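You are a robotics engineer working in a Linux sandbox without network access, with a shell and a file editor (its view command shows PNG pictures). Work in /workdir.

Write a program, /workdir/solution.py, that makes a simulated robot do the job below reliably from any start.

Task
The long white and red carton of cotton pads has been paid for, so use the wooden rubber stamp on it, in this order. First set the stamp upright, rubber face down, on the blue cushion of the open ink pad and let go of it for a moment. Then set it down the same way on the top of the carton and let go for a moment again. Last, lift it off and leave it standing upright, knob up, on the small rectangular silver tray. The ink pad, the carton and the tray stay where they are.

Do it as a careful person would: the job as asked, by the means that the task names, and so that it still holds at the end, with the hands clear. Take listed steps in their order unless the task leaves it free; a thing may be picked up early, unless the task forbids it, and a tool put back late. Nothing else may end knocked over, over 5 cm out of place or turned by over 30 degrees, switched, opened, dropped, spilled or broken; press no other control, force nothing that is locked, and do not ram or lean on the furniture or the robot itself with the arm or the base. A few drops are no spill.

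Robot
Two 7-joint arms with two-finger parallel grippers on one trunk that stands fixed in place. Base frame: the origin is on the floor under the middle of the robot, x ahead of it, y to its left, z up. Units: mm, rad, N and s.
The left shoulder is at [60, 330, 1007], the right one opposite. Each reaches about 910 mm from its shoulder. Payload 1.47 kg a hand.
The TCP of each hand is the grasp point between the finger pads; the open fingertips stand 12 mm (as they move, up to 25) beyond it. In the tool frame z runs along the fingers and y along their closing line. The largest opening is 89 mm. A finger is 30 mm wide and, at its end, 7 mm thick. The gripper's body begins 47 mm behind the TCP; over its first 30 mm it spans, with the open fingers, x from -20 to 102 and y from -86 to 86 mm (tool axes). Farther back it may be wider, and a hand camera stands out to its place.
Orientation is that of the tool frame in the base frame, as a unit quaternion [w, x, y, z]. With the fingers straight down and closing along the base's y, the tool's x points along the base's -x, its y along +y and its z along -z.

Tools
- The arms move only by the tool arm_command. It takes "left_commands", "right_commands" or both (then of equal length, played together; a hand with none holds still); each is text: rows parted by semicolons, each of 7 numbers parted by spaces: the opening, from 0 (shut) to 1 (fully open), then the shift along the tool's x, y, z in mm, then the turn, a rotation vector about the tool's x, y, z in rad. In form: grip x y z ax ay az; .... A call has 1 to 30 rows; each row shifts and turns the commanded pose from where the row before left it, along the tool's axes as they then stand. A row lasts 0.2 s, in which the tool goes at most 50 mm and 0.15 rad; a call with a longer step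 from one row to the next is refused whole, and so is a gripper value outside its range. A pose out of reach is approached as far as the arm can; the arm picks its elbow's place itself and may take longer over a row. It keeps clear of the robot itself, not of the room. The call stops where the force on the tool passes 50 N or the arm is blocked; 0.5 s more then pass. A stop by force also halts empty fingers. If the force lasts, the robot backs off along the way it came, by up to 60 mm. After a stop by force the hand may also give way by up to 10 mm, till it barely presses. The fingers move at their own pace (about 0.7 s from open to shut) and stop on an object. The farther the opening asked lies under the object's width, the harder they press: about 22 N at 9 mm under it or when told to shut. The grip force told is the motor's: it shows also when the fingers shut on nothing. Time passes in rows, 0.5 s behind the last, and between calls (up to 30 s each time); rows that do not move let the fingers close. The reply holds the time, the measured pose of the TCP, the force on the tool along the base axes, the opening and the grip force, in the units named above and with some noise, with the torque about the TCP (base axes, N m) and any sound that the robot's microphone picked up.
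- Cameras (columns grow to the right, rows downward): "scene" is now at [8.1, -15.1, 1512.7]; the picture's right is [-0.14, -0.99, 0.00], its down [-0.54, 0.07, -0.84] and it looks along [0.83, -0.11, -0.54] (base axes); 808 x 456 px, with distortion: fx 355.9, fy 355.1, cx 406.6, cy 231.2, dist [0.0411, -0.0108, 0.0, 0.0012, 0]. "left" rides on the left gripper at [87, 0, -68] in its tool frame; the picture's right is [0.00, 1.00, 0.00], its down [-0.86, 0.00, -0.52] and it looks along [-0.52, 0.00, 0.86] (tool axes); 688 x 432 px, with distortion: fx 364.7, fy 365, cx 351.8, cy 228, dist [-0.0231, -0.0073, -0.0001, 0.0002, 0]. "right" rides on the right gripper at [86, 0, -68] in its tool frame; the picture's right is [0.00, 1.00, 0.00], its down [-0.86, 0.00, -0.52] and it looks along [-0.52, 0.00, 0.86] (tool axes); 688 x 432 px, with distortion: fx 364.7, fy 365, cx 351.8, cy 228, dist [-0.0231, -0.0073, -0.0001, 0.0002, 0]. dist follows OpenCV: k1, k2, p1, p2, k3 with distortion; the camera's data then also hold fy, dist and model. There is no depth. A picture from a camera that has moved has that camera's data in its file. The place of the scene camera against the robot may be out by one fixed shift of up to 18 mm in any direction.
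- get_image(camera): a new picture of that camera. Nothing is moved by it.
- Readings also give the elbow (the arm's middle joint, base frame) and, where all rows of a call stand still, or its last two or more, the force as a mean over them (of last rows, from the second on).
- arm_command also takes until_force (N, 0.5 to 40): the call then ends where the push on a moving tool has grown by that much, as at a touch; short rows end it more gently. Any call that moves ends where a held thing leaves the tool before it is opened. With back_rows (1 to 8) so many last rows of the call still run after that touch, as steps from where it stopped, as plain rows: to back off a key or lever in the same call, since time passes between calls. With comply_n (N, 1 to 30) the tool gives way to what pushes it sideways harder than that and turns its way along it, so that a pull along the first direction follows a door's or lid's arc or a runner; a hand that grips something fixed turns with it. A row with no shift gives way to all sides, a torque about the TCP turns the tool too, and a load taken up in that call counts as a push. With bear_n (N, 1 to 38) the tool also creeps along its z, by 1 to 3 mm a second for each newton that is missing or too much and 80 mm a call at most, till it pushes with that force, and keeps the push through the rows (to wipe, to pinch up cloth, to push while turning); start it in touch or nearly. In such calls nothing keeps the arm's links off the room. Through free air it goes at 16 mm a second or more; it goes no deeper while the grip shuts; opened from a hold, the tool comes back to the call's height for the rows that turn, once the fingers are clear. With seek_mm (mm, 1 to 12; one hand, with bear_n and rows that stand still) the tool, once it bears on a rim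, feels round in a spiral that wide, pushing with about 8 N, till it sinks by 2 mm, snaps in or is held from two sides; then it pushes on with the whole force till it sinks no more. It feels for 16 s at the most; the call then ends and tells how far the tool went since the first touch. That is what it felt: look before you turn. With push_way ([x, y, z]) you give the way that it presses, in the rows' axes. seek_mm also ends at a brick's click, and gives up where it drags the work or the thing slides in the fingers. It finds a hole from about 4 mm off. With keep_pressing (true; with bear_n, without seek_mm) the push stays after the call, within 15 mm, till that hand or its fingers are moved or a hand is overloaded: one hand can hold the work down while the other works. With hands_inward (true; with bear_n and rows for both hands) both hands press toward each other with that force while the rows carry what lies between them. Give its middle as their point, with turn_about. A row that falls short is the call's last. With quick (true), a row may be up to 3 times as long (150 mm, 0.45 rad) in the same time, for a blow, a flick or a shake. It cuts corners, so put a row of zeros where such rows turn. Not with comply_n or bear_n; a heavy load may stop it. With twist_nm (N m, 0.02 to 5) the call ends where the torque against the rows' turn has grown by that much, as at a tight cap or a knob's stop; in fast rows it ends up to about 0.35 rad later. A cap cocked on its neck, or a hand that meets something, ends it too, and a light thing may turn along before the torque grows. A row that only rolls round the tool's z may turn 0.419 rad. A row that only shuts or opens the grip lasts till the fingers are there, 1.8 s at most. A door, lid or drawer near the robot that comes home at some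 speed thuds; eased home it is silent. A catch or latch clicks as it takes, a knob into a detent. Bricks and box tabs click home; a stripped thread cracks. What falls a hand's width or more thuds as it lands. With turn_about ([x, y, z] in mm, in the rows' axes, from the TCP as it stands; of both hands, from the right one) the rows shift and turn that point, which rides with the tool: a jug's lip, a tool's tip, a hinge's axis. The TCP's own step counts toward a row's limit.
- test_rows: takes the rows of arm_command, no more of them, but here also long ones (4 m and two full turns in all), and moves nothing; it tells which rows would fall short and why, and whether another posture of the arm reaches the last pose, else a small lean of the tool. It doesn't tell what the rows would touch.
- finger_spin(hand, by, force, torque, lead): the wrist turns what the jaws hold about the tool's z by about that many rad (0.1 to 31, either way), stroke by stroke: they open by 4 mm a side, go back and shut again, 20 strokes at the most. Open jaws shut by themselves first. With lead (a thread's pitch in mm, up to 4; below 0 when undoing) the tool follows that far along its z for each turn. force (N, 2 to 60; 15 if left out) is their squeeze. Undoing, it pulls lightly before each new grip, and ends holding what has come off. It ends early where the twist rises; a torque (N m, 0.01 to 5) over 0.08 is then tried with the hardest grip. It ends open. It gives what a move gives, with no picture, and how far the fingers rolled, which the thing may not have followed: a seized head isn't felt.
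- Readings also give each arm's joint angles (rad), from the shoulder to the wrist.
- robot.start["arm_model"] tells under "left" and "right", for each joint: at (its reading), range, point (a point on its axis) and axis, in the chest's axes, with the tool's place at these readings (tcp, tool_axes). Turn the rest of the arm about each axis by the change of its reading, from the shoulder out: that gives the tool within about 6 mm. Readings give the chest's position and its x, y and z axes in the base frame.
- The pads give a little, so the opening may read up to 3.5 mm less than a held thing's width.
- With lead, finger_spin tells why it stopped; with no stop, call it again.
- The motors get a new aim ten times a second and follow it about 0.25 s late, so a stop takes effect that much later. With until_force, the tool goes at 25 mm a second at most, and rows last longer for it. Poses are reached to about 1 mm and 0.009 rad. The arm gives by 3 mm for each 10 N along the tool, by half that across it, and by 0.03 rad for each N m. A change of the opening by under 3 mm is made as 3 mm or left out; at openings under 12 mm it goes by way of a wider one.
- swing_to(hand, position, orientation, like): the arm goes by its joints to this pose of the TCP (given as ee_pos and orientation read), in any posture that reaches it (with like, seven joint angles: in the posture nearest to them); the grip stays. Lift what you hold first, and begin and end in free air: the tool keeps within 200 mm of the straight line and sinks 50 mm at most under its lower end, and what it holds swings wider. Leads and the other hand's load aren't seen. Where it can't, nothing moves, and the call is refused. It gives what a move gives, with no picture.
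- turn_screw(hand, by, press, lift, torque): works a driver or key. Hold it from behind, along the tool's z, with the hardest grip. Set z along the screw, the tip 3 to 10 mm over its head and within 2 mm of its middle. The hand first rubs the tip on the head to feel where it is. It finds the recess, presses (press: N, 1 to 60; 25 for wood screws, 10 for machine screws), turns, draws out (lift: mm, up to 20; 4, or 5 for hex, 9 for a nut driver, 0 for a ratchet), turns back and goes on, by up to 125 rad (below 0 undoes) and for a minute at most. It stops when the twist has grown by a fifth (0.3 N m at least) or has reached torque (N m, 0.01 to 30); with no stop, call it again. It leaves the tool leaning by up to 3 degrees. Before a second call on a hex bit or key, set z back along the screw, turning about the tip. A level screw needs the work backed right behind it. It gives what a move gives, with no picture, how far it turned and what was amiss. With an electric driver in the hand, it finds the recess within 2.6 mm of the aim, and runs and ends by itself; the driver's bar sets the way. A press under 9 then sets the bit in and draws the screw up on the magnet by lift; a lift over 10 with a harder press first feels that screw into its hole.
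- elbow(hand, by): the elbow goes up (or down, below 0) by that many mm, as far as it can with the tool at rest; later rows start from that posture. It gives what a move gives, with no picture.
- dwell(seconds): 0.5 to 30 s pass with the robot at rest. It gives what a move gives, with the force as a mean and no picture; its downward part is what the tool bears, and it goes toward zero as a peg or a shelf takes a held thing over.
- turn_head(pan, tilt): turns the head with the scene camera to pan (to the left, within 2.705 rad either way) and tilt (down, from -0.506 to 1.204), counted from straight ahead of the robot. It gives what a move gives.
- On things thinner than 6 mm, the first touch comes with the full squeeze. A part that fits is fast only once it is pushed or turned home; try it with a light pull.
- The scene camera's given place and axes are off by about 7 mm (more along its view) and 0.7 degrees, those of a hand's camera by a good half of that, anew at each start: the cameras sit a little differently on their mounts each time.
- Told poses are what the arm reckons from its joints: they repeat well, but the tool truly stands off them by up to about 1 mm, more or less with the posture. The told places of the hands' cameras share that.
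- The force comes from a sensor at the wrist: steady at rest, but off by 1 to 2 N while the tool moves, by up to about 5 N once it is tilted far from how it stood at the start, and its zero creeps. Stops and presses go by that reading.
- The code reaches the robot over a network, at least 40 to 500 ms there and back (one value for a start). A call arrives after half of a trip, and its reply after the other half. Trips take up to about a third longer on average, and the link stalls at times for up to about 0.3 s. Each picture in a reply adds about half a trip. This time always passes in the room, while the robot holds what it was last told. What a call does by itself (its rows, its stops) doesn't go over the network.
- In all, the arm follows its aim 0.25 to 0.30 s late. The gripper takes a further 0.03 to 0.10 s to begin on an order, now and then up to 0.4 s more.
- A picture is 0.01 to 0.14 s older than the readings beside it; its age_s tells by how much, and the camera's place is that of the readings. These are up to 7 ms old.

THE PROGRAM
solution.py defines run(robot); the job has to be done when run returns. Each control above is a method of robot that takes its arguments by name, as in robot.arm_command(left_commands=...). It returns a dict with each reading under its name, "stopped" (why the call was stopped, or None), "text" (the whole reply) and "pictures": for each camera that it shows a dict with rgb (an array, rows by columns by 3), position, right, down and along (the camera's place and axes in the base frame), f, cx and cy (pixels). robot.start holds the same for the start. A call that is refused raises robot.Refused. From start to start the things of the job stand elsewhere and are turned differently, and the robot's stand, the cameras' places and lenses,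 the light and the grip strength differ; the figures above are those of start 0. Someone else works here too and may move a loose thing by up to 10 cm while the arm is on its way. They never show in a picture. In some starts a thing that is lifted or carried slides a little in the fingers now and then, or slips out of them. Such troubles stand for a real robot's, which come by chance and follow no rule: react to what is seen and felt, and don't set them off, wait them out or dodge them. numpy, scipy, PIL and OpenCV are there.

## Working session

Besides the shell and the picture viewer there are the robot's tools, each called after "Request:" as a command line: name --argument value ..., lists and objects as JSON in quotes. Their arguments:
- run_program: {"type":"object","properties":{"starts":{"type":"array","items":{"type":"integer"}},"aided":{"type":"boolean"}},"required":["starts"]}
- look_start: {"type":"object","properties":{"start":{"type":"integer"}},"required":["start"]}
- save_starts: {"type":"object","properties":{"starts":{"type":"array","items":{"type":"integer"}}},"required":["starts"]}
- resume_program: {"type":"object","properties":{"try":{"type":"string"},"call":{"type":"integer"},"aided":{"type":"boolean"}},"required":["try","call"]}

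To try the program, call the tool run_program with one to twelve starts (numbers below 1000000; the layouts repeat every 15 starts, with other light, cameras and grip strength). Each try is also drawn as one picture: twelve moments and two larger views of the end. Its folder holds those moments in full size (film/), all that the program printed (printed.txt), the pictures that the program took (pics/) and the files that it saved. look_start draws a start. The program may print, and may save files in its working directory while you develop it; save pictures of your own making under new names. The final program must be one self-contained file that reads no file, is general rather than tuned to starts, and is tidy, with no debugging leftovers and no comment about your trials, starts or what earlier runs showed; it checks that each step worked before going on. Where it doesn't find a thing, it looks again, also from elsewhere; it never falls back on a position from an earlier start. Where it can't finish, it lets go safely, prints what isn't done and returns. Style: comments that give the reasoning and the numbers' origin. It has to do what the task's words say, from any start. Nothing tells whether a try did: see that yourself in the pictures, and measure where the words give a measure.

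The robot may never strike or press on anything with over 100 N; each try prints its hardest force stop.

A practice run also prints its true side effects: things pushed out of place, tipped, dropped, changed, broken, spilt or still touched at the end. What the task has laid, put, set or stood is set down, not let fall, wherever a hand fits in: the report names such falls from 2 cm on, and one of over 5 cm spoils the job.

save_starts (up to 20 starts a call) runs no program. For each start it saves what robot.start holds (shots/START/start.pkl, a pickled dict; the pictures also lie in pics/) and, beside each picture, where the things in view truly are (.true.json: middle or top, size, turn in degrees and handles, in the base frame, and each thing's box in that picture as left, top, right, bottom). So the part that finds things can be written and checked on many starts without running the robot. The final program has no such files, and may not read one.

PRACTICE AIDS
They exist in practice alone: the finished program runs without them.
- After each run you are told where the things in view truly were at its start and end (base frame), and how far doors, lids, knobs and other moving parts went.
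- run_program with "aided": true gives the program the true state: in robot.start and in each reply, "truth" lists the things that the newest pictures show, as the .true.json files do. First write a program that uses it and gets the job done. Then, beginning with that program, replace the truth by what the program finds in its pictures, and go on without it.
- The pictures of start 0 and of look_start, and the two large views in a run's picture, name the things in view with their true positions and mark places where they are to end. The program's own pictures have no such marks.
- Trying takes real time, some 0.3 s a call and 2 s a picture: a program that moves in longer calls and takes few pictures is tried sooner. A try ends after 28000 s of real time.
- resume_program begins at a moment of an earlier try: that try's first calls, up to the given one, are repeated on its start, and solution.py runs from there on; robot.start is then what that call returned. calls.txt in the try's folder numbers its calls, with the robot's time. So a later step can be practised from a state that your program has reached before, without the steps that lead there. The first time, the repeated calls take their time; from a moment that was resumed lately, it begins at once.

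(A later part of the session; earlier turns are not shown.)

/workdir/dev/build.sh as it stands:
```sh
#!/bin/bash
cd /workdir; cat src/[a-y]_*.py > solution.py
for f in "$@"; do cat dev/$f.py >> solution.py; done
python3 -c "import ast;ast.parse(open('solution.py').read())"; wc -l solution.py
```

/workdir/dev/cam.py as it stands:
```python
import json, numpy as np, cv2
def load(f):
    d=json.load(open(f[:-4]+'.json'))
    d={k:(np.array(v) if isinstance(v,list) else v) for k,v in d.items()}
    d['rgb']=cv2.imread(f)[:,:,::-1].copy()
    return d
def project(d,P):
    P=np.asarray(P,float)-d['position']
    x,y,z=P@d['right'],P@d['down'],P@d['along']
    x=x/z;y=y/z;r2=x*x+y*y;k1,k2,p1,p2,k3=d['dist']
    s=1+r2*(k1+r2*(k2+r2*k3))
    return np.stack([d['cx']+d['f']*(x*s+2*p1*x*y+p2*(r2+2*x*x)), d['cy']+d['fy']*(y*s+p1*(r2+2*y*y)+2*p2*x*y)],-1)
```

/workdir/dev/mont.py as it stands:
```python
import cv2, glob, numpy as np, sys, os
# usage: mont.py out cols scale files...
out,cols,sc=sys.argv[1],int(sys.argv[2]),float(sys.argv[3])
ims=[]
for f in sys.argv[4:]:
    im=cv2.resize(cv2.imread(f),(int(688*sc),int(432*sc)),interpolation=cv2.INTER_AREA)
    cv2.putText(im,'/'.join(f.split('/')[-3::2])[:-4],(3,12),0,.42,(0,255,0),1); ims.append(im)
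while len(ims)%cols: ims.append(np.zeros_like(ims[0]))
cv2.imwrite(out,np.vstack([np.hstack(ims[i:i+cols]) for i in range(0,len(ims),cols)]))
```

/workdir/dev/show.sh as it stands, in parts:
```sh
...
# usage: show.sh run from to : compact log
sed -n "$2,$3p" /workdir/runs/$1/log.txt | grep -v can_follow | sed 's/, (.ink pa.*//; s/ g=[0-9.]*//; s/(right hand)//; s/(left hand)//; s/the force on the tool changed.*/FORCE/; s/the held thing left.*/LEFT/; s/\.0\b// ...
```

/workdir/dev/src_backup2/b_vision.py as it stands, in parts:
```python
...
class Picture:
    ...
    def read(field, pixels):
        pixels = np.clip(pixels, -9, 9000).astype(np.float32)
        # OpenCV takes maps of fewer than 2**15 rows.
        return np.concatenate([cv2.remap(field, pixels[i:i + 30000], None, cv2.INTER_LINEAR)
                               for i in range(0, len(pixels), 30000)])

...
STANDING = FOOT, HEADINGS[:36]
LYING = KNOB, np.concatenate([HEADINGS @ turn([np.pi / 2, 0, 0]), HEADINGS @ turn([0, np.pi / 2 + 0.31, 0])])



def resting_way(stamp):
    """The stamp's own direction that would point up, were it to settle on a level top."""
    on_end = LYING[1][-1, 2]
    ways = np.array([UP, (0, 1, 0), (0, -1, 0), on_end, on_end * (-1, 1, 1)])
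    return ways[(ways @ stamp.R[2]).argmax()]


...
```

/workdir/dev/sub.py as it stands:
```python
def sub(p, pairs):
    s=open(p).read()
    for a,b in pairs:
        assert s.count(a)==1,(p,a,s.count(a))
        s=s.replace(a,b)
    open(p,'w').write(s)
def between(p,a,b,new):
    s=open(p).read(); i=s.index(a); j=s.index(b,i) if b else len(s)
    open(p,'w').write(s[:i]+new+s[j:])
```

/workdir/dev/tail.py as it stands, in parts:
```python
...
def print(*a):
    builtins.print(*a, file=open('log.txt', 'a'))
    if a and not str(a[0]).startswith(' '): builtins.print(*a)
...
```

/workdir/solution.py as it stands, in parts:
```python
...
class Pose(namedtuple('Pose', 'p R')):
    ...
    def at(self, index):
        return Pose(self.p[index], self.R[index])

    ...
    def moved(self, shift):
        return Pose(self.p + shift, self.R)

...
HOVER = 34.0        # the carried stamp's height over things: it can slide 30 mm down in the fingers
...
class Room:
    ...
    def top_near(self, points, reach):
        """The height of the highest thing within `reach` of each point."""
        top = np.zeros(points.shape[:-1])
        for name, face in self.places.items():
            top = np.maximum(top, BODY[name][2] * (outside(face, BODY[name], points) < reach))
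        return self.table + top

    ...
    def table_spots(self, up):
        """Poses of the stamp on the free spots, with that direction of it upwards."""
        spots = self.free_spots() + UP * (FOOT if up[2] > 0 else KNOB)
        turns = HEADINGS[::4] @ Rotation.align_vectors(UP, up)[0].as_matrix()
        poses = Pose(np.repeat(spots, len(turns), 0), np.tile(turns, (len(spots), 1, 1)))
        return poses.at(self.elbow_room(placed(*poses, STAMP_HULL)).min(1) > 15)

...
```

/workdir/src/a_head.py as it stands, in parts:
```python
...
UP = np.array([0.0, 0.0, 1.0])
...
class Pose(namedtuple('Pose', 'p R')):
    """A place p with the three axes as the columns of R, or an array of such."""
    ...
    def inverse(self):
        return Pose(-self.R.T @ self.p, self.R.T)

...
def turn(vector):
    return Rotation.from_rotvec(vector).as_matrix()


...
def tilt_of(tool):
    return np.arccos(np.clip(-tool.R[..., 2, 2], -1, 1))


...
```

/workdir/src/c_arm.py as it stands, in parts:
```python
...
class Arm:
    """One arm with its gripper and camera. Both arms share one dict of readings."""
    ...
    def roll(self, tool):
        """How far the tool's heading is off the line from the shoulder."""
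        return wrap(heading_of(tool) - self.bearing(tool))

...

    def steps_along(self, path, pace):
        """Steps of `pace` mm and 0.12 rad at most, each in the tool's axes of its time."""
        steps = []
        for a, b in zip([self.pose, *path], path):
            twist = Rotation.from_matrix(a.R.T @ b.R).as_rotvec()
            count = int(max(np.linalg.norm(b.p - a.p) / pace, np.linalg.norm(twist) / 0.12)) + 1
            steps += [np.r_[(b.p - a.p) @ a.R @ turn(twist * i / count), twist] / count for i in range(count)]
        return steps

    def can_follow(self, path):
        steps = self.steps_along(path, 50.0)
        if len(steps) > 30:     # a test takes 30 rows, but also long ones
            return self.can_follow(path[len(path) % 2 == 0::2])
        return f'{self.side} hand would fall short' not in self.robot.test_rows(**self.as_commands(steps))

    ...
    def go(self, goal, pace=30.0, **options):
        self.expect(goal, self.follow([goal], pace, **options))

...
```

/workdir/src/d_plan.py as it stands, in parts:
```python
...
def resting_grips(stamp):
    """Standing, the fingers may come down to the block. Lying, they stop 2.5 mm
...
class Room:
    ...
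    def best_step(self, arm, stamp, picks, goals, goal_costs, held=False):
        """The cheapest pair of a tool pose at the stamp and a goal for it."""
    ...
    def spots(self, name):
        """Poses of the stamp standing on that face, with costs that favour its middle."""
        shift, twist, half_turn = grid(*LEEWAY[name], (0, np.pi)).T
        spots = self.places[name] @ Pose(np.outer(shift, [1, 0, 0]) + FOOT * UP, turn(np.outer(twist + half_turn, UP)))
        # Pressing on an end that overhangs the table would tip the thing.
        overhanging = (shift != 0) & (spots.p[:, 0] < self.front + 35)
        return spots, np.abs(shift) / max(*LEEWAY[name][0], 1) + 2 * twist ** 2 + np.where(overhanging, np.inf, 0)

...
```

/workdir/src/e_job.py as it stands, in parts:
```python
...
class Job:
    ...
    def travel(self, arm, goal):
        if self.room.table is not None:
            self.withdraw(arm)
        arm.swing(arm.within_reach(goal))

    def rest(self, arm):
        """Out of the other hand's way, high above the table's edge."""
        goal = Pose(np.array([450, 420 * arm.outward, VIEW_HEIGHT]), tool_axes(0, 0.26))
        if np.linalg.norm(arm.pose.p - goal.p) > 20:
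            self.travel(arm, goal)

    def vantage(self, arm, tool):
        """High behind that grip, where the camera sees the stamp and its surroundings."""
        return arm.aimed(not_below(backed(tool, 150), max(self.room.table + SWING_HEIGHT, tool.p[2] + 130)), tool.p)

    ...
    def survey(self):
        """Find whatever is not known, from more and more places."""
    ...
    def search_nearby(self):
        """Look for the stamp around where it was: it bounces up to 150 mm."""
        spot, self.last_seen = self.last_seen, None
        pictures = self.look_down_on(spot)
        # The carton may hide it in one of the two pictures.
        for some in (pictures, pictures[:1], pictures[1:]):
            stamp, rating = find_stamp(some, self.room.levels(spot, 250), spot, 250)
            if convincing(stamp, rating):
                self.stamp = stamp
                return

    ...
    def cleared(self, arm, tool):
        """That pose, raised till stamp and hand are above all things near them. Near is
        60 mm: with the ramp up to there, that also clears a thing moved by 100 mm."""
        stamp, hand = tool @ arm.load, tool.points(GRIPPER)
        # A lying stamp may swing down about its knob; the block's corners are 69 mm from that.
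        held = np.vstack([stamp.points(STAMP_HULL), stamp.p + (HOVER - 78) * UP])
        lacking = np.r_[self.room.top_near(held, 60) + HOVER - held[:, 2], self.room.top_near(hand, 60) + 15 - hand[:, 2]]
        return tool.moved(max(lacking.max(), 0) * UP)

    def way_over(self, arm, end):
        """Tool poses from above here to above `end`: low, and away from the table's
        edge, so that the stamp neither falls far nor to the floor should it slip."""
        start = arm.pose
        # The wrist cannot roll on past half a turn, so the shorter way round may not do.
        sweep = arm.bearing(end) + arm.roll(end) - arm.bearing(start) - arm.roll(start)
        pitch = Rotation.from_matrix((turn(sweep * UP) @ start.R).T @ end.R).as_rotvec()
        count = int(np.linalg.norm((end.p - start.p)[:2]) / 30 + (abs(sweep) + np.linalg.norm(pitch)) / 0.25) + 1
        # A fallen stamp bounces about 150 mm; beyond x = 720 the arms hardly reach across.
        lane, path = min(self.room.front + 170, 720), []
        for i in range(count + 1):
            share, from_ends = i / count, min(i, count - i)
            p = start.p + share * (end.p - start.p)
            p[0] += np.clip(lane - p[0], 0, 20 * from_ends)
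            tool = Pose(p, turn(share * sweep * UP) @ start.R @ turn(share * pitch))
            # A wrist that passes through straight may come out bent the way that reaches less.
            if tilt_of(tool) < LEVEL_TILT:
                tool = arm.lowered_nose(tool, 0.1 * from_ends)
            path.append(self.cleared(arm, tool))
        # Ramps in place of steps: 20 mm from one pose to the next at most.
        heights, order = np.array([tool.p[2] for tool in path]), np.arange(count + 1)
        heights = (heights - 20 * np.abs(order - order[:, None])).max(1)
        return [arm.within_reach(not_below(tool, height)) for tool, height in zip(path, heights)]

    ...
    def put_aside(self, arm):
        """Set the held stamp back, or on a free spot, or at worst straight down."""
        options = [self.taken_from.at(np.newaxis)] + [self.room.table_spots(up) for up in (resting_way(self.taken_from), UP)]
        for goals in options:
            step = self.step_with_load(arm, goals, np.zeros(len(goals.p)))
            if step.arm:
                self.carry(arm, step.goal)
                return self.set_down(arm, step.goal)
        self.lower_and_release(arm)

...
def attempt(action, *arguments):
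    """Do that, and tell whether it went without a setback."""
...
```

```bash
cd /workdir; cat > dev/takes.py <<'E'
import sys,glob,re
for d in sorted(glob.glob(sys.argv[1])):
    try: L=open(d+'/log.txt').read().split('\n')
    except: continue
    cur=None
    for l in L:
        if 'TAKE' in l:
            if cur and float(cur.split('cost ')[1].split()[0])>float(sys.argv[2]): print(d[5:],cur)
            cur=l.split('goal')[0].strip()+' |'
        elif cur:
            if 'can_follow' in l: cur+=' cf'+l.split()[-1][0]
            elif l and not l.startswith(' '): cur+=' '+l[:45].replace('The stamp ','')
    if cur and float(cur.split('cost ')[1].split()[0])>float(sys.argv[2]): print(d[5:],cur)
E
python3 dev/takes.py 'runs/01[0-3]*' 5.5
```

```text
010_start4 TAKE right cost 11.4 tilt 28/80 roll 121/81 | cfT cfT cfT cfT cfT Lost sight of the carton. cfT
010_start4 TAKE right cost 12.4 tilt 28/80 roll 111/84 | cfT cfT cfT Lost sight of the carton. The right arm refused a move: it found no way
010_start4 TAKE right cost 12.2 tilt 28/80 roll 120/81 | cfT cfT cfT Lost sight of the carton. cfT
010_start4 TAKE right cost 12.6 tilt 28/80 roll 124/81 | cfT cfT cfT cfT cfT Lost sight of the carton. cfT
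010_start4 TAKE right cost 13.5 tilt 28/80 roll 115/87 | cfT cfT cfT cfT Lost sight of the carton. cfT
010_start4 TAKE right cost 13.1 tilt 28/80 roll 125/84 | cfT cfT cfT cfT cfT Lost sight of the carton. cfT has slipped out of the right hand.
010_start5 TAKE right cost 18.6 tilt 5/5 roll -66/-49 | cfT
010_start5 TAKE right cost 9.6 tilt 28/80 roll -59/79 | cfT has slipped out of the right hand.
011_start11 TAKE right cost 5.7 tilt 52/67 roll 12/10 | is not where it was expected.
011_start13 TAKE right cost 12.5 tilt 22/68 roll 165/23 | cfT cfT cfT stands on the ink pad.
011_start14 TAKE right cost 8.6 tilt 22/80 roll 45/47 | is not where it was expected.
011_start14 TAKE right cost 12.1 tilt 28/76 roll 56/46 | is not where it was expected.
011_start14 TAKE right cost 11.7 tilt 28/76 roll 55/47 | is not where it was expected.
011_start14 TAKE right cost 12.6 tilt 22/82 roll 45/50 | is not where it was expected.
011_start14 TAKE right cost 12.1 tilt 28/76 roll 55/46 | is not where it was expected.
011_start14 TAKE right cost 12.8 tilt 22/81 roll 46/48 | is not where it was expected.
011_start14 TAKE right cost 11.0 tilt 28/76 roll 56/47 | is not where it was expected.
011_start14 TAKE left cost 13.5 tilt 28/76 roll 114/-45 | cfT cfT cfT cfT stands on the ink pad.
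011_start2 TAKE left cost 6.4 tilt 22/76 roll 38/-3 | has moved.
011_start2 TAKE left cost 14.0 tilt 8/92 roll -48/-13 | cfT stands on the tray.
011_start7 TAKE right cost 20.5 tilt 42/52 roll -41/15 | is not where it was expected.
011_start7 TAKE right cost 5.7 tilt 38/29 roll -9/8 | is not where it was expected. No grip gets the stamp to the ink pad. No grip gets the stamp to the ink pad.
011_start7 TAKE right cost 8.9 tilt 45/56 roll -38/-1 | is not where it was expected. Not done: standing the stamp on the ink pad a
011_start8 TAKE right cost 17.7 tilt 18/37 roll 3/-6 | cfT
012_start19 TAKE right cost 20.1 tilt 18/18 roll 31/60 | cfT
012_start19 TAKE right cost 11.6 tilt 28/80 roll 80/78 | cfT cfT stands on the carton.
012_start2 TAKE left cost 15.8 tilt 42/42 roll -6/-49 | cfT
012_start2 TAKE left cost 8.2 tilt 16/74 roll -68/-9 | has moved.
012_start2 TAKE left cost 11.3 tilt 16/74 roll -80/5 | is not where it was expected.
012_start2 TAKE left cost 10.4 tilt 16/74 roll -84/5 | cfT cfT cfT cfT stands on the tray.
012_start24 TAKE right cost 14.7 tilt 30/30 roll 33/-41 | The right hand did not arrive: stopped in row
012_start24 TAKE right cost 15.7 tilt 30/30 roll 32/-1 | The right hand did not arrive: stopped in row
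012_start24 TAKE right cost 15.2 tilt 30/30 roll 52/-26 | The right hand did not arrive: stopped in row
012_start24 TAKE right cost 15.8 tilt 18/18 roll 43/-11 | The right hand did not arrive: stopped in row
012_start24 TAKE right cost 17.7 tilt 30/30 roll 42/-6 | The right hand did not arrive: stopped in row
012_start24 TAKE right cost 17.2 tilt 30/30 roll 42/-16 | The right hand did not arrive: stopped in row
012_start24 TAKE right cost 16.5 tilt 18/18 roll 42/-11 | The right hand did not arrive: stopped in row
012_start24 TAKE right cost 18.1 tilt 42/42 roll 42/-51 | The right hand did not arrive: out of reach. cfT
012_start24 TAKE right cost 16.8 tilt 18/18 roll 32/-6 | cfT has slipped out of the right hand.
012_start24 TAKE left cost 11.4 tilt 28/62 roll 84/54 | is not where it was expected.
012_start24 TAKE left cost 12.1 tilt 16/74 roll 90/42 | cfT cfT stands on the ink pad.
012_start24 TAKE right cost 9.4 tilt 88/88 roll 12/36 | cfT
012_start24 TAKE left cost 15.6 tilt 18/18 roll -4/12 | cfT
012_start24 TAKE left cost 9.0 tilt 28/80 roll 2/28 | cfT has slipped out of the left hand.
012_start24 TAKE left cost 16.6 tilt 18/18 roll 24/12 | cfT
012_start24 TAKE left cost 9.1 tilt 28/80 roll 12/25 | cfT has slipped out of the left hand.
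012_start24 TAKE left cost 9.0 tilt 28/80 roll 24/39 | cfT cfT stands on the tray.
012_start25 TAKE right cost 14.8 tilt 34/74 roll -97/4 | cfT cfT met nothing to stand on. cfT cfT cfT cfT has slipped out of the right hand.
012_start7 TAKE left cost 17.8 tilt 18/18 roll -21/-50 | cfT
012_start7 TAKE right cost 9.4 tilt 16/74 roll 70/34 | has slipped out of the right hand.
013_start24 TAKE right cost 16.4 tilt 16/74 roll 128/-18 | cfT cfT cfT stands on the ink pad.
013_start24 TAKE right cost 8.7 tilt 88/88 roll 12/36 | cfT
013_start25 TAKE left cost 16.5 tilt 28/80 roll -137/40 | has slipped out of the left hand.
013_start25 TAKE left cost 19.1 tilt 28/80 roll -146/40 | cfF cfF cfF cfF cfF cfF The left arm refused a move: it found no way  cfT
013_start25 TAKE left cost 19.0 tilt 34/74 roll -133/37 | cfF cfF cfF cfF cfF cfF The left arm refused a move: it found no way  cfT
013_start25 TAKE left cost 19.1 tilt 28/80 roll -137/37 | The left arm refused a move: it found no way  cfT
013_start25 TAKE left cost 19.7 tilt 34/74 roll -137/51 | has slipped out of the left hand.
013_start26 TAKE right cost 20.0 tilt 5/95 roll -15/-9 | stands on the ink pad.
013_start27 TAKE left cost 14.8 tilt 16/74 roll -153/-33 | cfT cfT cfT stands on the ink pad.
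013_start28 TAKE right cost 14.2 tilt 5/95 roll 49/24 | stands on the ink pad.
013_start30 TAKE right cost 11.0 tilt 34/62 roll 140/26 | cfT cfT stands on the ink pad.
013_start31 TAKE right cost 17.6 tilt 42/42 roll -37/13 | cfT
013_start31 TAKE left cost 8.5 tilt 16/74 roll 54/-33 | cfT stands on the ink pad.
013_start33 TAKE right cost 13.2 tilt 5/95 roll 42/-18 | has slipped out of the right hand.
013_start33 TAKE right cost 17.6 tilt 7/6 roll 40/18 | cfT
013_start33 TAKE left cost 9.0 tilt 16/74 roll -87/21 | cfT has slipped out of the left hand.
```

```bash
cd /workdir; cat > /tmp/e1.py <<'E'
exec(open('dev/sub.py').read())
sub('src/c_arm.py', [
('''    def steps_along(self, path, pace):
        """Steps of `pace` mm and 0.12 rad at most, each in the tool's axes of its time."""''',
'''    def steps_along(self, path, pace, spin=0.12):
        """Steps of `pace` mm and `spin` rad at most, each in the tool's axes of its time."""'''),
('np.linalg.norm(twist) / 0.12)) + 1', 'np.linalg.norm(twist) / spin)) + 1'),
('''        steps = self.steps_along(path, 50.0)
        if len(steps) > 30:     # a test takes 30 rows, but also long ones
            return self.can_follow(path[len(path) % 2 == 0::2])
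''', '''        """Try that path without moving. A test takes only 30 rows, but also long ones."""
        stride = len(path) // 30 + 1
        steps = self.steps_along(path[(len(path) - 1) % stride::stride], np.inf, np.inf)
'''),
])
E
python3 /tmp/e1.py; awk 'length>120{print FILENAME": "FNR": "length}' src/*.py
cat > dev/tail_carry.py <<'E'


def run(robot):
    job = Job(robot)
    job.survey()
    arm = job.arms[0]
    job.rest(job.arms[1])
    Arm.holds = lambda self: True
    for p, yaw in (([564.3, -26.6, 815.8], -0.5), ([600, 100, 815.8], 20), ([580, 0, 815.8], -25)):
        stamp = Pose(np.array(p) + [0, 0, 50], turn(np.radians(yaw) * UP) @ turn([0, -np.radians(107.8), 0]))
        st = Pose(np.array(p, float), stamp.R)
        places = dict(job.room.places); del job.room.places['pad']
        step = job.room.best_step(arm, st, resting_grips(st), *job.room.spots('tray'))
        job.room.places = places
        if not step.arm:
            print('none'); continue
        a, b = stamp @ step.grip, step.goal @ step.grip
        print(f"TAKE {step.arm.side} cost {step.cost:.1f} tilt {np.degrees(tilt_of(a)):.0f}/{np.degrees(tilt_of(b)):.0f} roll {np.degrees(step.arm.roll(a)):.0f}/{np.degrees(step.arm.roll(b)):.0f}")
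        job.travel(arm, job.vantage(arm, a))
        arm.go(a)
        arm.load = step.grip.inverse()
        print(attempt(job.carry, arm, step.goal))
        arm.load = None
E
dev/build.sh tail tail_carry
```

```text
src/e_job.py: 193: 122
src/e_job.py: 372: 125
1425 solution.py
```

Request:
run_program --starts '[25]' --aided true

```text
start 25: the program ran to its end; ended at 105 s after 34 calls; force stops 0; side effects: none; picture: runs/014_start25/film.png
truly, at the start (base frame, mm): rubber stamp middle [564.0, -261.0, 839.0], turned 57.0 degrees; ink pad top [616.0, -103.0, 814.0], turned -105.0 degrees; cotton pad carton middle [763.0, -605.0, 831.0], turned -93.0 degrees; silver tray top [645.0, 325.0, 804.0], turned 67.0 degrees; ink pad middle [651.0, -112.0, 808.0], turned -105.0 degrees
truly, at the end (base frame, mm): rubber stamp middle [564.0, -261.0, 839.0], turned 57.0 degrees; ink pad top [616.0, -103.0, 814.0], turned -105.0 degrees; cotton pad carton middle [763.0, -605.0, 831.0], turned -93.0 degrees; silver tray top [645.0, 325.0, 804.0], turned 67.0 degrees; silver display tray middle [645.0, 325.0, 804.0], turned 67.0 degrees; copper ring middle [872.0, 295.0, 807.0], turned -90.0 degrees; ring dish middle [890.0, 300.0, 808.0], turned -90.0 degrees; spray bottle middle [865.0, 575.0, 935.0], turned -90.0 degrees; brass bangle middle [1000.0, 265.0, 808.0], turned -90.0 degrees; spray bottle trigger middle [865.0, 611.0, 1025.0], turned to -0.0 degrees (shut 0.0, open 20.0); ink pad middle [651.0, -112.0, 808.0], turned -105.0 degrees; sponge middle [965.0, 575.0, 816.0]
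truly, parts that move: spray bottle trigger turns from 0 (shut) to 20 (open) degrees: -0 at the start, -0 to -0 on the way, -0 at the end; punch case lid turns from 0 (shut) to 105 (open) degrees: -0 at the start, -0 to -0 on the way, -0 at the end
TAKE left cost 11.2 tilt 34/74 roll -145/39
True
TAKE left cost 11.3 tilt 28/80 roll -137/39
True
TAKE left cost 12.3 tilt 34/74 roll -163/36
True
```

```bash
cd /workdir; tail -n +22 runs/014_start25/log.txt | sed 's/ g=[0-9.]*//; s/, /,/g' | cut -c1-190
```

```text
TAKE left cost 11.2 tilt 34/74 roll -145/39
    39.3 l swing1  p=[477.5,-25.3,1019.6] h179 t34 F=[0.1,-0.5,0.1] w=88.8 q=[0.62,-0.03,0.21,2.09,-0.63,0.75,-1.93] 
    41.3 l arm_c6  p=[559.9,-26.9,880.5] h180 t34 F=[-0.3,-0.1,0.2] w=88.8 q=[0.58,0.36,0.11,1.98,-0.93,0.49,-1.71] 
    43.4 l arm_c3  p=[559.7,-27.4,909.3] h179 t34 F=[0.2,-0.3,0.1] w=88.8 q=[0.56,0.31,0.14,1.98,-0.86,0.53,-1.78] 
     can_follow 35 True
    50.2 l arm_c30  p=[710.1,119.0,904.5] h-87 t12 F=[0.5,0.1,-0.1] w=88.8 q=[0.17,0.78,0.14,1.12,0.1,1.18,-1.29] 
    56.9 l arm_c30  p=[632.3,313.3,904.0] h38 t74 F=[-0.2,-1.0,-1.0] w=88.8 q=[1.56,1.35,-1.32,2.38,0.37,-0.14,1.18] 
True
TAKE left cost 11.3 tilt 28/80 roll -137/39
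    59.2 l arm_c8  p=[564.1,259.7,1020.0] h38 t74 F=[-0.2,-0.5,0.5] w=88.8 q=[1.98,1.26,-1.66,2.52,0.34,0.16,1.01] 
    63.7 l swing1  p=[531.7,74.9,1019.9] h-160 t28 F=[0.2,-0.4,0.6] w=88.8 q=[0.61,-0.0,0.03,2.01,-0.52,0.92,-1.88] 
    65.5 l arm_c6  p=[597.3,98.7,880.7] h-160 t28 F=[-0.3,-0.4,0.2] w=88.8 q=[0.52,0.31,-0.04,2.02,-0.65,0.58,-1.8] 
    66.6 l arm_c2  p=[596.8,98.7,892.3] h-160 t28 F=[0.0,-0.4,0.3] w=88.8 q=[0.52,0.29,-0.03,2.01,-0.63,0.6,-1.82] 
     can_follow 29 True
    73.5 l arm_c30  p=[711.2,209.1,915.7] h-58 t28 F=[0.1,0.0,0.4] w=88.8 q=[0.08,0.5,0.02,1.62,0.55,0.78,-1.27] 
    79.3 l arm_c21  p=[634.7,312.5,902.8] h38 t80 F=[-0.2,-0.7,0.1] w=88.8 q=[1.57,1.56,-1.24,2.29,0.98,-0.11,0.78] 
True
TAKE left cost 12.3 tilt 34/74 roll -163/36
    81.4 l arm_c7  p=[563.5,258.8,1019.5] h38 t80 F=[-0.1,-0.9,0.4] w=88.8 q=[1.96,1.56,-1.56,2.48,0.9,0.22,0.68] 
    85.8 l swing1  p=[495.2,23.1,1018.6] h165 t34 F=[0.4,-0.1,0.4] w=88.8 q=[0.52,-0.15,0.13,2.27,-0.43,0.5,-2.42] 
    88.5 l arm_c6  p=[575.6,0.6,882.2] h165 t34 F=[-0.1,-0.4,0.2] w=88.8 q=[0.51,0.32,0.04,2.08,-0.8,0.23,-2.12] 
    89.8 l arm_c3  p=[575.8,0.7,909.0] h165 t34 F=[0.1,-0.1,0.3] w=88.8 q=[0.47,0.27,0.1,2.08,-0.71,0.28,-2.21] 
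     can_follow 35 True
    96.6 l arm_c30  p=[710.9,134.0,904.5] h-94 t12 F=[-0.1,0.1,-0.3] w=88.8 q=[0.17,0.89,0.11,0.92,0.13,1.37,-1.43] 
   104.1 l arm_c30  p=[642.8,308.0,907.6] h31 t70 F=[-0.1,-1.0,0.3] w=88.8 q=[1.13,0.78,-0.8,2.27,1.01,-0.64,0.25] 
   105.0 l arm_c1  p=[633.6,311.5,904.4] h34 t75 F=[0.1,-0.8,0.5] w=88.8 q=[1.17,0.89,-0.8,2.24,1.16,-0.69,0.25] 
True
```

```bash
cd /workdir; cat > /tmp/e2.py <<'E'
exec(open('dev/sub.py').read())
sub('src/b_vision.py', [("0.31, 0])])\n\n\n\n", "0.31, 0])])\n\n\n")])
sub('src/e_job.py', [
('''        lacking = np.r_[self.room.top_near(held, 60) + HOVER - held[:, 2], self.room.top_near(hand, 60) + 15 - hand[:, 2]]
        return tool.moved(max(lacking.max(), 0) * UP)
''', '''        lacking = [(self.room.top_near(points, 60) + margin - points[:, 2]).max()
                   for points, margin in ((held, HOVER), (hand, 15))]
        return tool.moved(max(*lacking, 0) * UP)
'''),
('''        options = [self.taken_from.at(np.newaxis)] + [self.room.table_spots(up) for up in (resting_way(self.taken_from), UP)]
        for goals in options:
''', '''        spots = [self.room.table_spots(up) for up in (resting_way(self.taken_from), UP)]
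        for goals in (self.taken_from.at(np.newaxis), *spots):
'''),
('"""Look for the stamp around where it was: it bounces up to 150 mm."""',
 '"""Look for the stamp around where it was: it may have bounced, and been moved too."""'),
('        # A fallen stamp bounces about 150 mm; beyond x = 720 the arms hardly reach across.\n',
 '        # Two stamp lengths from the edge to tumble in; beyond x = 720 the arms hardly reach across.\n'),
])
E
python3 /tmp/e2.py; dev/build.sh; awk 'length>120{print FILENAME": "FNR": "length}' solution.py
python3 - <<'E'
import ast,re
src=open('/workdir/solution.py').read()
t=ast.parse(src)
names=set()
for n in ast.walk(t):
    if isinstance(n,(ast.FunctionDef,ast.ClassDef)): names.add(n.name)
    if isinstance(n,ast.Name) and isinstance(n.ctx,ast.Store): names.add(n.id)
    if isinstance(n,ast.Attribute) and isinstance(n.ctx,ast.Store): names.add(n.attr)
    if isinstance(n,ast.arg): names.add(n.arg)
for k in sorted(names):
    if len(re.findall(r'\b'+k+r'\b',src))<2: print('once',k)
# unused locals
for f in ast.walk(t):
    if isinstance(f,ast.FunctionDef):
        st={n.id for n in ast.walk(f) if isinstance(n,ast.Name) and isinstance(n.ctx,ast.Store)}|{a.arg for a in f.args.args}
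        ld={n.id for n in ast.walk(f) if isinstance(n,ast.Name) and isinstance(n.ctx,ast.Load)}
        u=st-ld-{'_','self'}
        if u: print(f.name,u)
E
grep -n -i "trial\|start \|earlier\|run " solution.py | head -30
```

```text
1343 solution.py
once __matmul__
once run
blue {'light'}
crimson {'light'}
wood {'red', 'light'}
224:        trials = middle + RANDOM.normal(size=(count, 6)) @ np.linalg.cholesky(cover).T
225:        trials[0] = middle
226:        best = trials[np.argsort(-rate(*poses(trials * spread)))[:count // 10]]
312:    trials = grid(*[np.arange(-12, 12.1, 1.5)] * 3)
313:    best = trials[rate(trials, np.tile(np.eye(3), (len(trials), 1, 1))).argmax()]
637:        """Run a control, and notice if it has cost the hand its load."""
1125:        start = arm.pose
```

```bash
cd /workdir; cp -r src dev/src_backup3
```

```text
(no output)
```

Request:
run_program --starts '[100,101,102,103,104,105,106,107]'

```text
start 100: the program ran to its end; ended at 201 s after 110 calls; force stops 0; side effects: none; picture: runs/015_start100/film.png
truly, at the start (base frame, mm): rubber stamp middle [564.0, -261.0, 839.0], turned 57.0 degrees; ink pad top [616.0, -103.0, 814.0], turned -105.0 degrees; cotton pad carton middle [763.0, -605.0, 831.0], turned -93.0 degrees; silver tray top [645.0, 325.0, 804.0], turned 67.0 degrees; ink pad middle [651.0, -112.0, 808.0], turned -105.0 degrees
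truly, at the end (base frame, mm): rubber stamp middle [638.0, 312.0, 843.0], turned -99.0 degrees; ink pad top [617.0, -102.0, 814.0], turned -105.0 degrees; cotton pad carton middle [763.0, -605.0, 831.0], turned -93.0 degrees; silver tray top [645.0, 325.0, 804.0], turned 67.0 degrees; silver display tray middle [645.0, 325.0, 804.0], turned 67.0 degrees
truly, parts that move: copper wire reel turns from 0 (shut) to 360 (open) degrees: 0 at the start, 0 to 0 on the way, 0 at the end; coil winder crank turns from 0 (shut) to 360 (open) degrees: 0 at the start, 0 to 0 on the way, 0 at the end; hole press ram slides from 0 (shut) to 28 (open) mm: 0 at the start, 0 to 0 on the way, 0 at the end; punch guide turns from 0 (shut) to 100 (open) degrees: -0 at the start, -0 to -0 on the way, -0 at the end
The stamp stands on the ink pad.
The stamp has slipped out of the right hand.
The stamp stands on the carton.
The stamp has slipped out of the right hand.
The stamp stands on the tray.

start 101: the program ran to its end; ended at 159 s after 74 calls; force stops 0; side effects: none; picture: runs/015_start101/film.png
truly, at the start (base frame, mm): rubber stamp middle [614.0, -212.0, 839.0], turned -74.0 degrees; ink pad top [696.0, -61.0, 814.0], turned 92.0 degrees; cotton pad carton middle [768.0, -315.0, 831.0], turned -74.0 degrees; silver tray top [650.0, 189.0, 804.0], turned 164.0 degrees; silver display tray middle [650.0, 189.0, 804.0], turned 164.0 degrees; ink pad middle [660.0, -62.0, 808.0], turned 92.0 degrees
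truly, at the end (base frame, mm): rubber stamp middle [649.0, 189.0, 843.0], turned -16.0 degrees; ink pad top [697.0, -60.0, 814.0], turned 92.0 degrees; cotton pad carton middle [768.0, -315.0, 831.0], turned -74.0 degrees; silver tray top [650.0, 189.0, 804.0], turned 164.0 degrees
truly, parts that move: spray bottle trigger turns from 0 (shut) to 20 (open) degrees: -0 at the start, -0 to -0 on the way, -0 at the end
The stamp stands on the ink pad.
The stamp stands on the carton.
The stamp stands on the tray.

start 102: the program ran to its end; ended at 156 s after 82 calls; force stops 0; side effects: none; picture: runs/015_start102/film.png
truly, at the start (base frame, mm): rubber stamp middle [696.0, -108.0, 839.0], turned -13.0 degrees; ink pad top [552.0, -73.0, 814.0], turned -173.0 degrees; cotton pad carton middle [664.0, -509.0, 831.0], turned -98.0 degrees; silver tray top [633.0, 306.0, 804.0], turned 102.0 degrees; ink pad middle [557.0, -109.0, 808.0], turned -173.0 degrees
truly, at the end (base frame, mm): rubber stamp middle [638.0, 305.0, 843.0], turned -68.0 degrees; ink pad top [553.0, -73.0, 814.0], turned -173.0 degrees; cotton pad carton middle [664.0, -509.0, 831.0], turned -98.0 degrees; silver tray top [633.0, 306.0, 804.0], turned 102.0 degrees; silver display tray middle [633.0, 306.0, 804.0], turned 102.0 degrees
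truly, parts that move: coil winder crank turns from 0 (shut) to 360 (open) degrees: 0 at the start, 0 to 0 on the way, 0 at the end; punch case lid turns from 0 (shut) to 105 (open) degrees: -0 at the start, -0 to -0 on the way, -0 at the end; punch guide turns from 0 (shut) to 100 (open) degrees: -0 at the start, -0 to -0 on the way, -0 at the end; copper wire reel turns from 0 (shut) to 360 (open) degrees: 0 at the start, 0 to 0 on the way, 0 at the end
The stamp stands on the ink pad.
The stamp stands on the carton.
The stamp stands on the tray.

start 103: the program ran to its end; ended at 146 s after 75 calls; force stops 0; side effects: none; picture: runs/015_start103/film.png
truly, at the start (base frame, mm): rubber stamp middle [710.0, -269.0, 839.0], turned -26.0 degrees; ink pad top [616.0, -10.0, 814.0], turned 155.0 degrees; cotton pad carton middle [629.0, -343.0, 831.0], turned 1.0 degrees; silver tray top [603.0, 181.0, 804.0], turned -107.0 degrees; ink pad middle [601.0, -43.0, 808.0], turned 155.0 degrees; silver display tray middle [603.0, 181.0, 804.0], turned -107.0 degrees
truly, at the end (base frame, mm): rubber stamp middle [603.0, 180.0, 843.0], turned 59.0 degrees; ink pad top [616.0, -10.0, 814.0], turned 155.0 degrees; cotton pad carton middle [629.0, -343.0, 831.0], turned 1.0 degrees; silver tray top [603.0, 181.0, 804.0], turned -107.0 degrees; silver display tray middle [603.0, 181.0, 804.0], turned -107.0 degrees
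truly, parts that move: spray bottle trigger turns from 0 (shut) to 20 (open) degrees: -0 at the start, -0 to -0 on the way, -0 at the end
The stamp stands on the ink pad.
The stamp stands on the carton.
The stamp stands on the tray.

start 104: the program ran to its end; ended at 151 s after 74 calls; force stops 0; side effects: none; picture: runs/015_start104/film.png
truly, at the start (base frame, mm): rubber stamp middle [660.0, -169.0, 839.0], turned 171.0 degrees; ink pad top [539.0, -131.0, 814.0], turned -172.0 degrees; cotton pad carton middle [601.0, -404.0, 831.0], turned -131.0 degrees; silver tray top [644.0, 141.0, 804.0], turned 130.0 degrees; ink pad middle [544.0, -167.0, 808.0], turned -172.0 degrees; silver display tray middle [644.0, 141.0, 804.0], turned 130.0 degrees
truly, at the end (base frame, mm): rubber stamp middle [644.0, 142.0, 843.0], turned -64.0 degrees; ink pad top [539.0, -131.0, 814.0], turned -172.0 degrees; cotton pad carton middle [601.0, -404.0, 831.0], turned -131.0 degrees; silver tray top [644.0, 141.0, 804.0], turned 130.0 degrees; ink pad middle [544.0, -167.0, 808.0], turned -172.0 degrees
truly, parts that move: spray bottle trigger turns from 0 (shut) to 20 (open) degrees: -0 at the start, -0 to -0 on the way, -0 at the end; coil winder crank turns from 0 (shut) to 360 (open) degrees: 0 at the start, 0 to 0 on the way, 0 at the end; copper wire reel turns from 0 (shut) to 360 (open) degrees: 0 at the start, 0 to 0 on the way, 0 at the end; punch case lid turns from 0 (shut) to 105 (open) degrees: -0 at the start, -0 to -0 on the way, -0 at the end
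The stamp stands on the ink pad.
The stamp stands on the carton.
The stamp stands on the tray.

start 105: the program ran to its end; ended at 160 s after 74 calls; force stops 0; side effects: none; picture: runs/015_start105/film.png
truly, at the start (base frame, mm): rubber stamp middle [758.0, -297.0, 839.0], turned 78.0 degrees; ink pad top [694.0, -6.0, 814.0], turned -16.0 degrees; cotton pad carton middle [645.0, -417.0, 831.0], turned -68.0 degrees; silver tray top [772.0, 187.0, 804.0], turned 13.0 degrees; ink pad middle [704.0, 29.0, 808.0], turned -16.0 degrees
truly, at the end (base frame, mm): rubber stamp middle [754.0, 187.0, 843.0], turned -179.0 degrees; ink pad top [695.0, -7.0, 814.0], turned -16.0 degrees; cotton pad carton middle [645.0, -417.0, 831.0], turned -68.0 degrees; silver tray top [772.0, 187.0, 804.0], turned 13.0 degrees
truly, parts that move: coil winder crank turns from 0 (shut) to 360 (open) degrees: 0 at the start, 0 to 0 on the way, 0 at the end; copper wire reel turns from 0 (shut) to 360 (open) degrees: 0 at the start, 0 to 0 on the way, 0 at the end; punch case lid turns from 0 (shut) to 105 (open) degrees: -0 at the start, -0 to -0 on the way, -0 at the end
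The stamp stands on the ink pad.
The stamp stands on the carton.
The stamp stands on the tray.

start 106: the program ran to its end; ended at 302 s after 144 calls; force stops 0; side effects: none; picture: runs/015_start106/film.png
truly, at the start (base frame, mm): rubber stamp middle [663.0, -254.0, 839.0], turned 21.0 degrees; ink pad top [628.0, -23.0, 814.0], turned -166.0 degrees; cotton pad carton middle [773.0, -473.0, 831.0], turned -85.0 degrees; silver tray top [719.0, 146.0, 804.0], turned -90.0 degrees; ink pad middle [637.0, -58.0, 808.0], turned -166.0 degrees
truly, at the end (base frame, mm): rubber stamp middle [718.0, 147.0, 843.0], turned -77.0 degrees; ink pad top [627.0, -22.0, 814.0], turned -165.0 degrees; cotton pad carton middle [773.0, -473.0, 831.0], turned -85.0 degrees; silver tray top [719.0, 146.0, 804.0], turned -90.0 degrees
truly, parts that move: spray bottle trigger turns from 0 (shut) to 20 (open) degrees: -0 at the start, -0 to -0 on the way, -0 at the end; coil winder crank turns from 0 (shut) to 360 (open) degrees: 0 at the start, 0 to 0 on the way, 0 at the end; copper wire reel turns from 0 (shut) to 360 (open) degrees: 0 at the start, 0 to 0 on the way, 0 at the end; punch case lid turns from 0 (shut) to 105 (open) degrees: -0 at the start, -0 to -0 on the way, -0 at the end
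The stamp does not stand well on the ink pad.
The stamp is not where it was expected.
The stamp has moved.
The stamp has moved.
The stamp stands on the ink pad.
The stamp has moved.
The stamp has moved.
The stamp has moved.
The stamp has moved.
The stamp has moved.
The stamp has moved.
The stamp stands on the carton.
The stamp stands on the tray.

start 107: the program ran to its end; ended at 164 s after 76 calls; force stops 0; side effects: none; picture: runs/015_start107/film.png
truly, at the start (base frame, mm): rubber stamp middle [541.0, 25.0, 839.0], turned 146.0 degrees; ink pad top [554.0, 209.0, 814.0], turned -103.0 degrees; cotton pad carton middle [717.0, -112.0, 831.0], turned -90.0 degrees; ink pad middle [589.0, 201.0, 808.0], turned -103.0 degrees
truly, at the end (base frame, mm): rubber stamp middle [675.0, 522.0, 843.0], turned 111.0 degrees; ink pad top [554.0, 208.0, 814.0], turned -103.0 degrees; cotton pad carton middle [717.0, -112.0, 831.0], turned -90.0 degrees; silver tray top [682.0, 524.0, 804.0], turned -82.0 degrees; ink pad middle [589.0, 201.0, 808.0], turned -103.0 degrees; silver display tray middle [682.0, 524.0, 804.0], turned -82.0 degrees
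truly, parts that move: coil winder crank turns from 0 (shut) to 360 (open) degrees: 0 at the start, 0 to 0 on the way, 0 at the end; punch case lid turns from 0 (shut) to 105 (open) degrees: -0 at the start, -0 to -0 on the way, -0 at the end; ultrasonic cleaner lid turns from 0 (shut) to 98 (open) degrees: -0 at the start, -0 to -0 on the way, -0 at the end
The stamp stands on the ink pad.
The stamp stands on the carton.
The stamp stands on the tray.
```

```bash
cd /workdir; ls runs/015_start106 runs/015_start106/pics | head -100; cut -c1-150 runs/015_start106/calls.txt | sed -n 1,75p
```

```text
runs/015_start106:
calls.txt
film
film.png
pics
printed.txt
solution.py

runs/015_start106/pics:
000_left.json
000_left.png
000_right.json
000_right.png
000_scene.json
000_scene.png
002_left.json
002_left.png
005_right.json
005_right.png
007_left.json
007_left.png
009_right.json
009_right.png
012_left.json
012_left.png
014_right.json
014_right.png
018_right.json
018_right.png
021_right.json
021_right.png
030_right.json
030_right.png
039_right.json
039_right.png
041_right.json
041_right.png
044_right.json
044_right.png
046_right.json
046_right.png
050_left.json
050_left.png
054_right.json
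054_right.png
057_right.json
057_right.png
060_right.json
060_right.png
062_right.json
062_right.png
065_right.json
065_right.png
069_left.json
069_left.png
071_left.json
071_left.png
074_left.json
074_left.png
082_left.json
082_left.png
091_left.json
091_left.png
093_left.json
093_left.png
097_right.json
097_right.png
099_right.json
099_right.png
101_right.json
101_right.png
104_right.json
104_right.png
106_right.json
106_right.png
108_right.json
108_right.png
111_right.json
111_right.png
113_right.json
113_right.png
115_right.json
115_right.png
118_right.json
118_right.png
120_right.json
120_right.png
122_right.json
122_right.png
124_right.json
124_right.png
127_right.json
127_right.png
129_right.json
129_right.png
131_right.json
131_right.png
140_right.json
140_right.png
148_right.json
1 3.4 s swing_to
2 3.8 s get_image
3 7.5 s swing_to
4 8.0 s get_image
5 9.8 s swing_to
6 10.2 s get_image
7 12.0 s swing_to
8 12.4 s get_image
9 14.2 s swing_to
10 14.6 s get_image
11 16.6 s swing_to
12 17.0 s get_image
13 36.5 s swing_to
14 38.6 s swing_to
15 39.0 s get_image
16 42.2 s arm_command
17 42.6 s get_image
18 44.7 s arm_command
19 47.9 s arm_command
20 49.2 s arm_command
21 50.7 s arm_command
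22 51.1 s test_rows
23 55.2 s arm_command
24 55.6 s get_image
25 57.1 s arm_command
26 63.2 s arm_command
27 65.8 s arm_command
28 67.7 s arm_command
29 70.1 s dwell
30 72.0 s arm_command
31 72.4 s get_image
32 74.6 s arm_command
33 75.0 s get_image
34 78.9 s swing_to
35 79.3 s get_image
36 81.9 s swing_to
37 82.3 s get_image
38 86.0 s swing_to
39 89.2 s swing_to
40 89.6 s get_image
41 94.0 s swing_to
42 97.1 s swing_to
43 97.5 s get_image
44 99.3 s swing_to
45 99.7 s get_image
46 104.8 s swing_to
47 105.2 s get_image
48 107.9 s swing_to
49 108.3 s get_image
50 110.8 s swing_to
51 111.2 s get_image
52 114.8 s swing_to
53 118.0 s swing_to
54 118.5 s get_image
55 122.4 s swing_to
56 122.8 s get_image
57 125.5 s arm_command
58 125.9 s get_image
59 128.2 s arm_command
60 131.4 s arm_command
61 133.2 s arm_command
62 135.0 s arm_command
63 135.4 s test_rows
64 136.7 s arm_command
65 137.1 s get_image
66 138.7 s arm_command
67 145.0 s arm_command
68 147.6 s arm_command
69 149.5 s arm_command
70 151.9 s dwell
71 153.6 s arm_command
72 154.0 s get_image
73 156.2 s arm_command
74 156.6 s get_image
75 160.8 s swing_to
```

View /workdir/runs/015_start106/film.png

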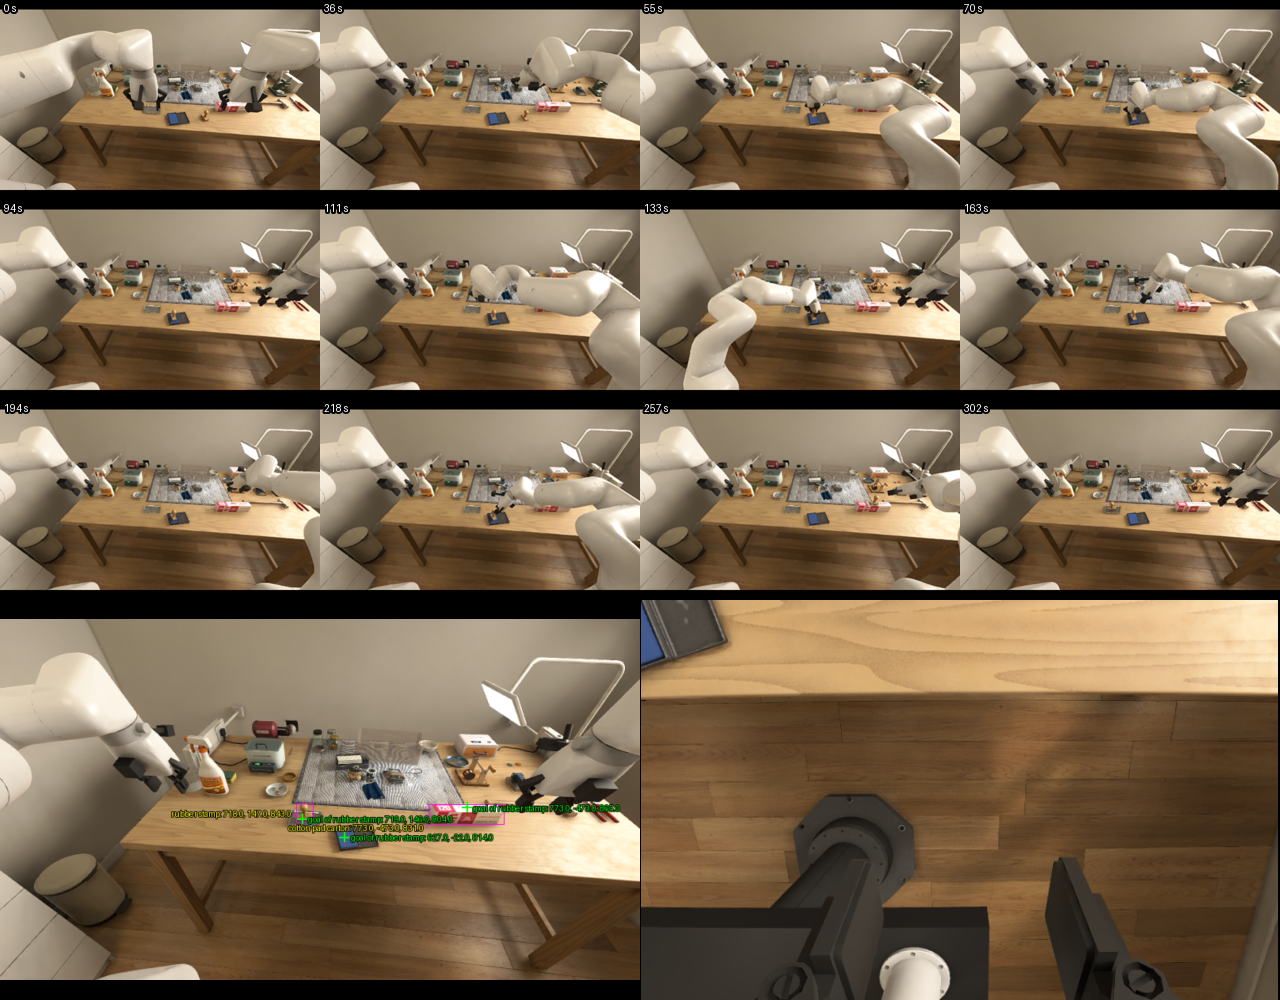

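```bash
cd /workdir; P=runs/015_start106/pics; python3 dev/mont.py /tmp/m.png 3 0.75 $P/039_right.png $P/041_right.png $P/044_right.png $P/046_right.png $P/054_right.png $P/062_right.png $P/097_right.png $P/099_right.png $P/104_right.png; cat $P/097_right.json; cat dev/ratings.py | head -40; cat dev/data.py | head -60
```

```text
{"position": [630.2, -24.5, 1119.7], "right": [0.9854, -0.1701, -0.0001], "down": [-0.1679, -0.9733, 0.1562], "along": [-0.0267, -0.1539, -0.9878], "f": 364.7, "cx": 351.8, "cy": 228.0, "fy": 365.0, "dist": [-0.0231, -0.0073, -0.0001, 0.0002, 0], "model": "radial", "age_s": 0.013}import glob,re,ast,sys,numpy as np,collections
D=collections.defaultdict(list)
for f in sorted(sum([glob.glob(p+'/log.txt') for p in sys.argv[1:]],[])):
    truth=None;tag=None
    for l in open(f):
        if l.startswith('   pic'):
            tag=l.split()[2]; m=re.search(r"\('rubber', (\[.*?\]), (\S+), (\S+)\)",l); 
            if m: truth=np.array(ast.literal_eval(m.group(1))); tl=m.group(3)
        m=re.match(r"\s+find_stamp \((\d+), \((\[.*?\]), 'yaw', (\S+), 'lean', (\S+)\), (\S+)\)",l)
        a=re.match(r"\s+accept \((\[.*?\]), 'yaw', (\S+), 'lean', (\S+)\) (\S+) (\S+)",l)
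        if m: p,lean,r,k=np.array(ast.literal_eval(m.group(2))),float(m.group(4)),float(m.group(5)),tag+m.group(1)
        elif a: p,lean,r,k=np.array(ast.literal_eval(a.group(1))),float(a.group(3)),float(a.group(5)),'accept'
        else: continue
        ok=truth is not None and abs(np.linalg.norm(p-truth)-23)<14 and (lean<45)==(float(tl)<45)
        D[k,'stand' if lean<45 else 'lie',bool(ok)].append(r)
for k in sorted(D):
    v=np.sort(D[k]); print(k,len(v),'low',v[:5],'high',v[-5:])
import json, glob, numpy as np, cv2, sys
sys.path.insert(0,'/workdir/dev')
from cam import load
def items(pattern='runs/00[57]_start*', tags=None):
    for d in sorted(glob.glob('/workdir/'+pattern)):
        try: meta=json.load(open(d+'/meta.json'))
        except FileNotFoundError: continue
        files=sorted(glob.glob(d+'/pics/*.png'))[3:]
        for f,m in zip(files,meta):
            if tags and not any(m['tag'].startswith(t) for t in tags): continue
            m=dict(m); m['file']=f; m['run']=d.split('/')[-1]
            T={}
            for t in m['truth']:
                k={'rubber stamp':'stamp','ink pad':'pad','cotton pad carton':'carton','silver tray':'tray'}[t['name']]
                if k=='pad' and 'top' not in t: k='case'
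                T[k]=t
            m['T']=T
            yield m
```

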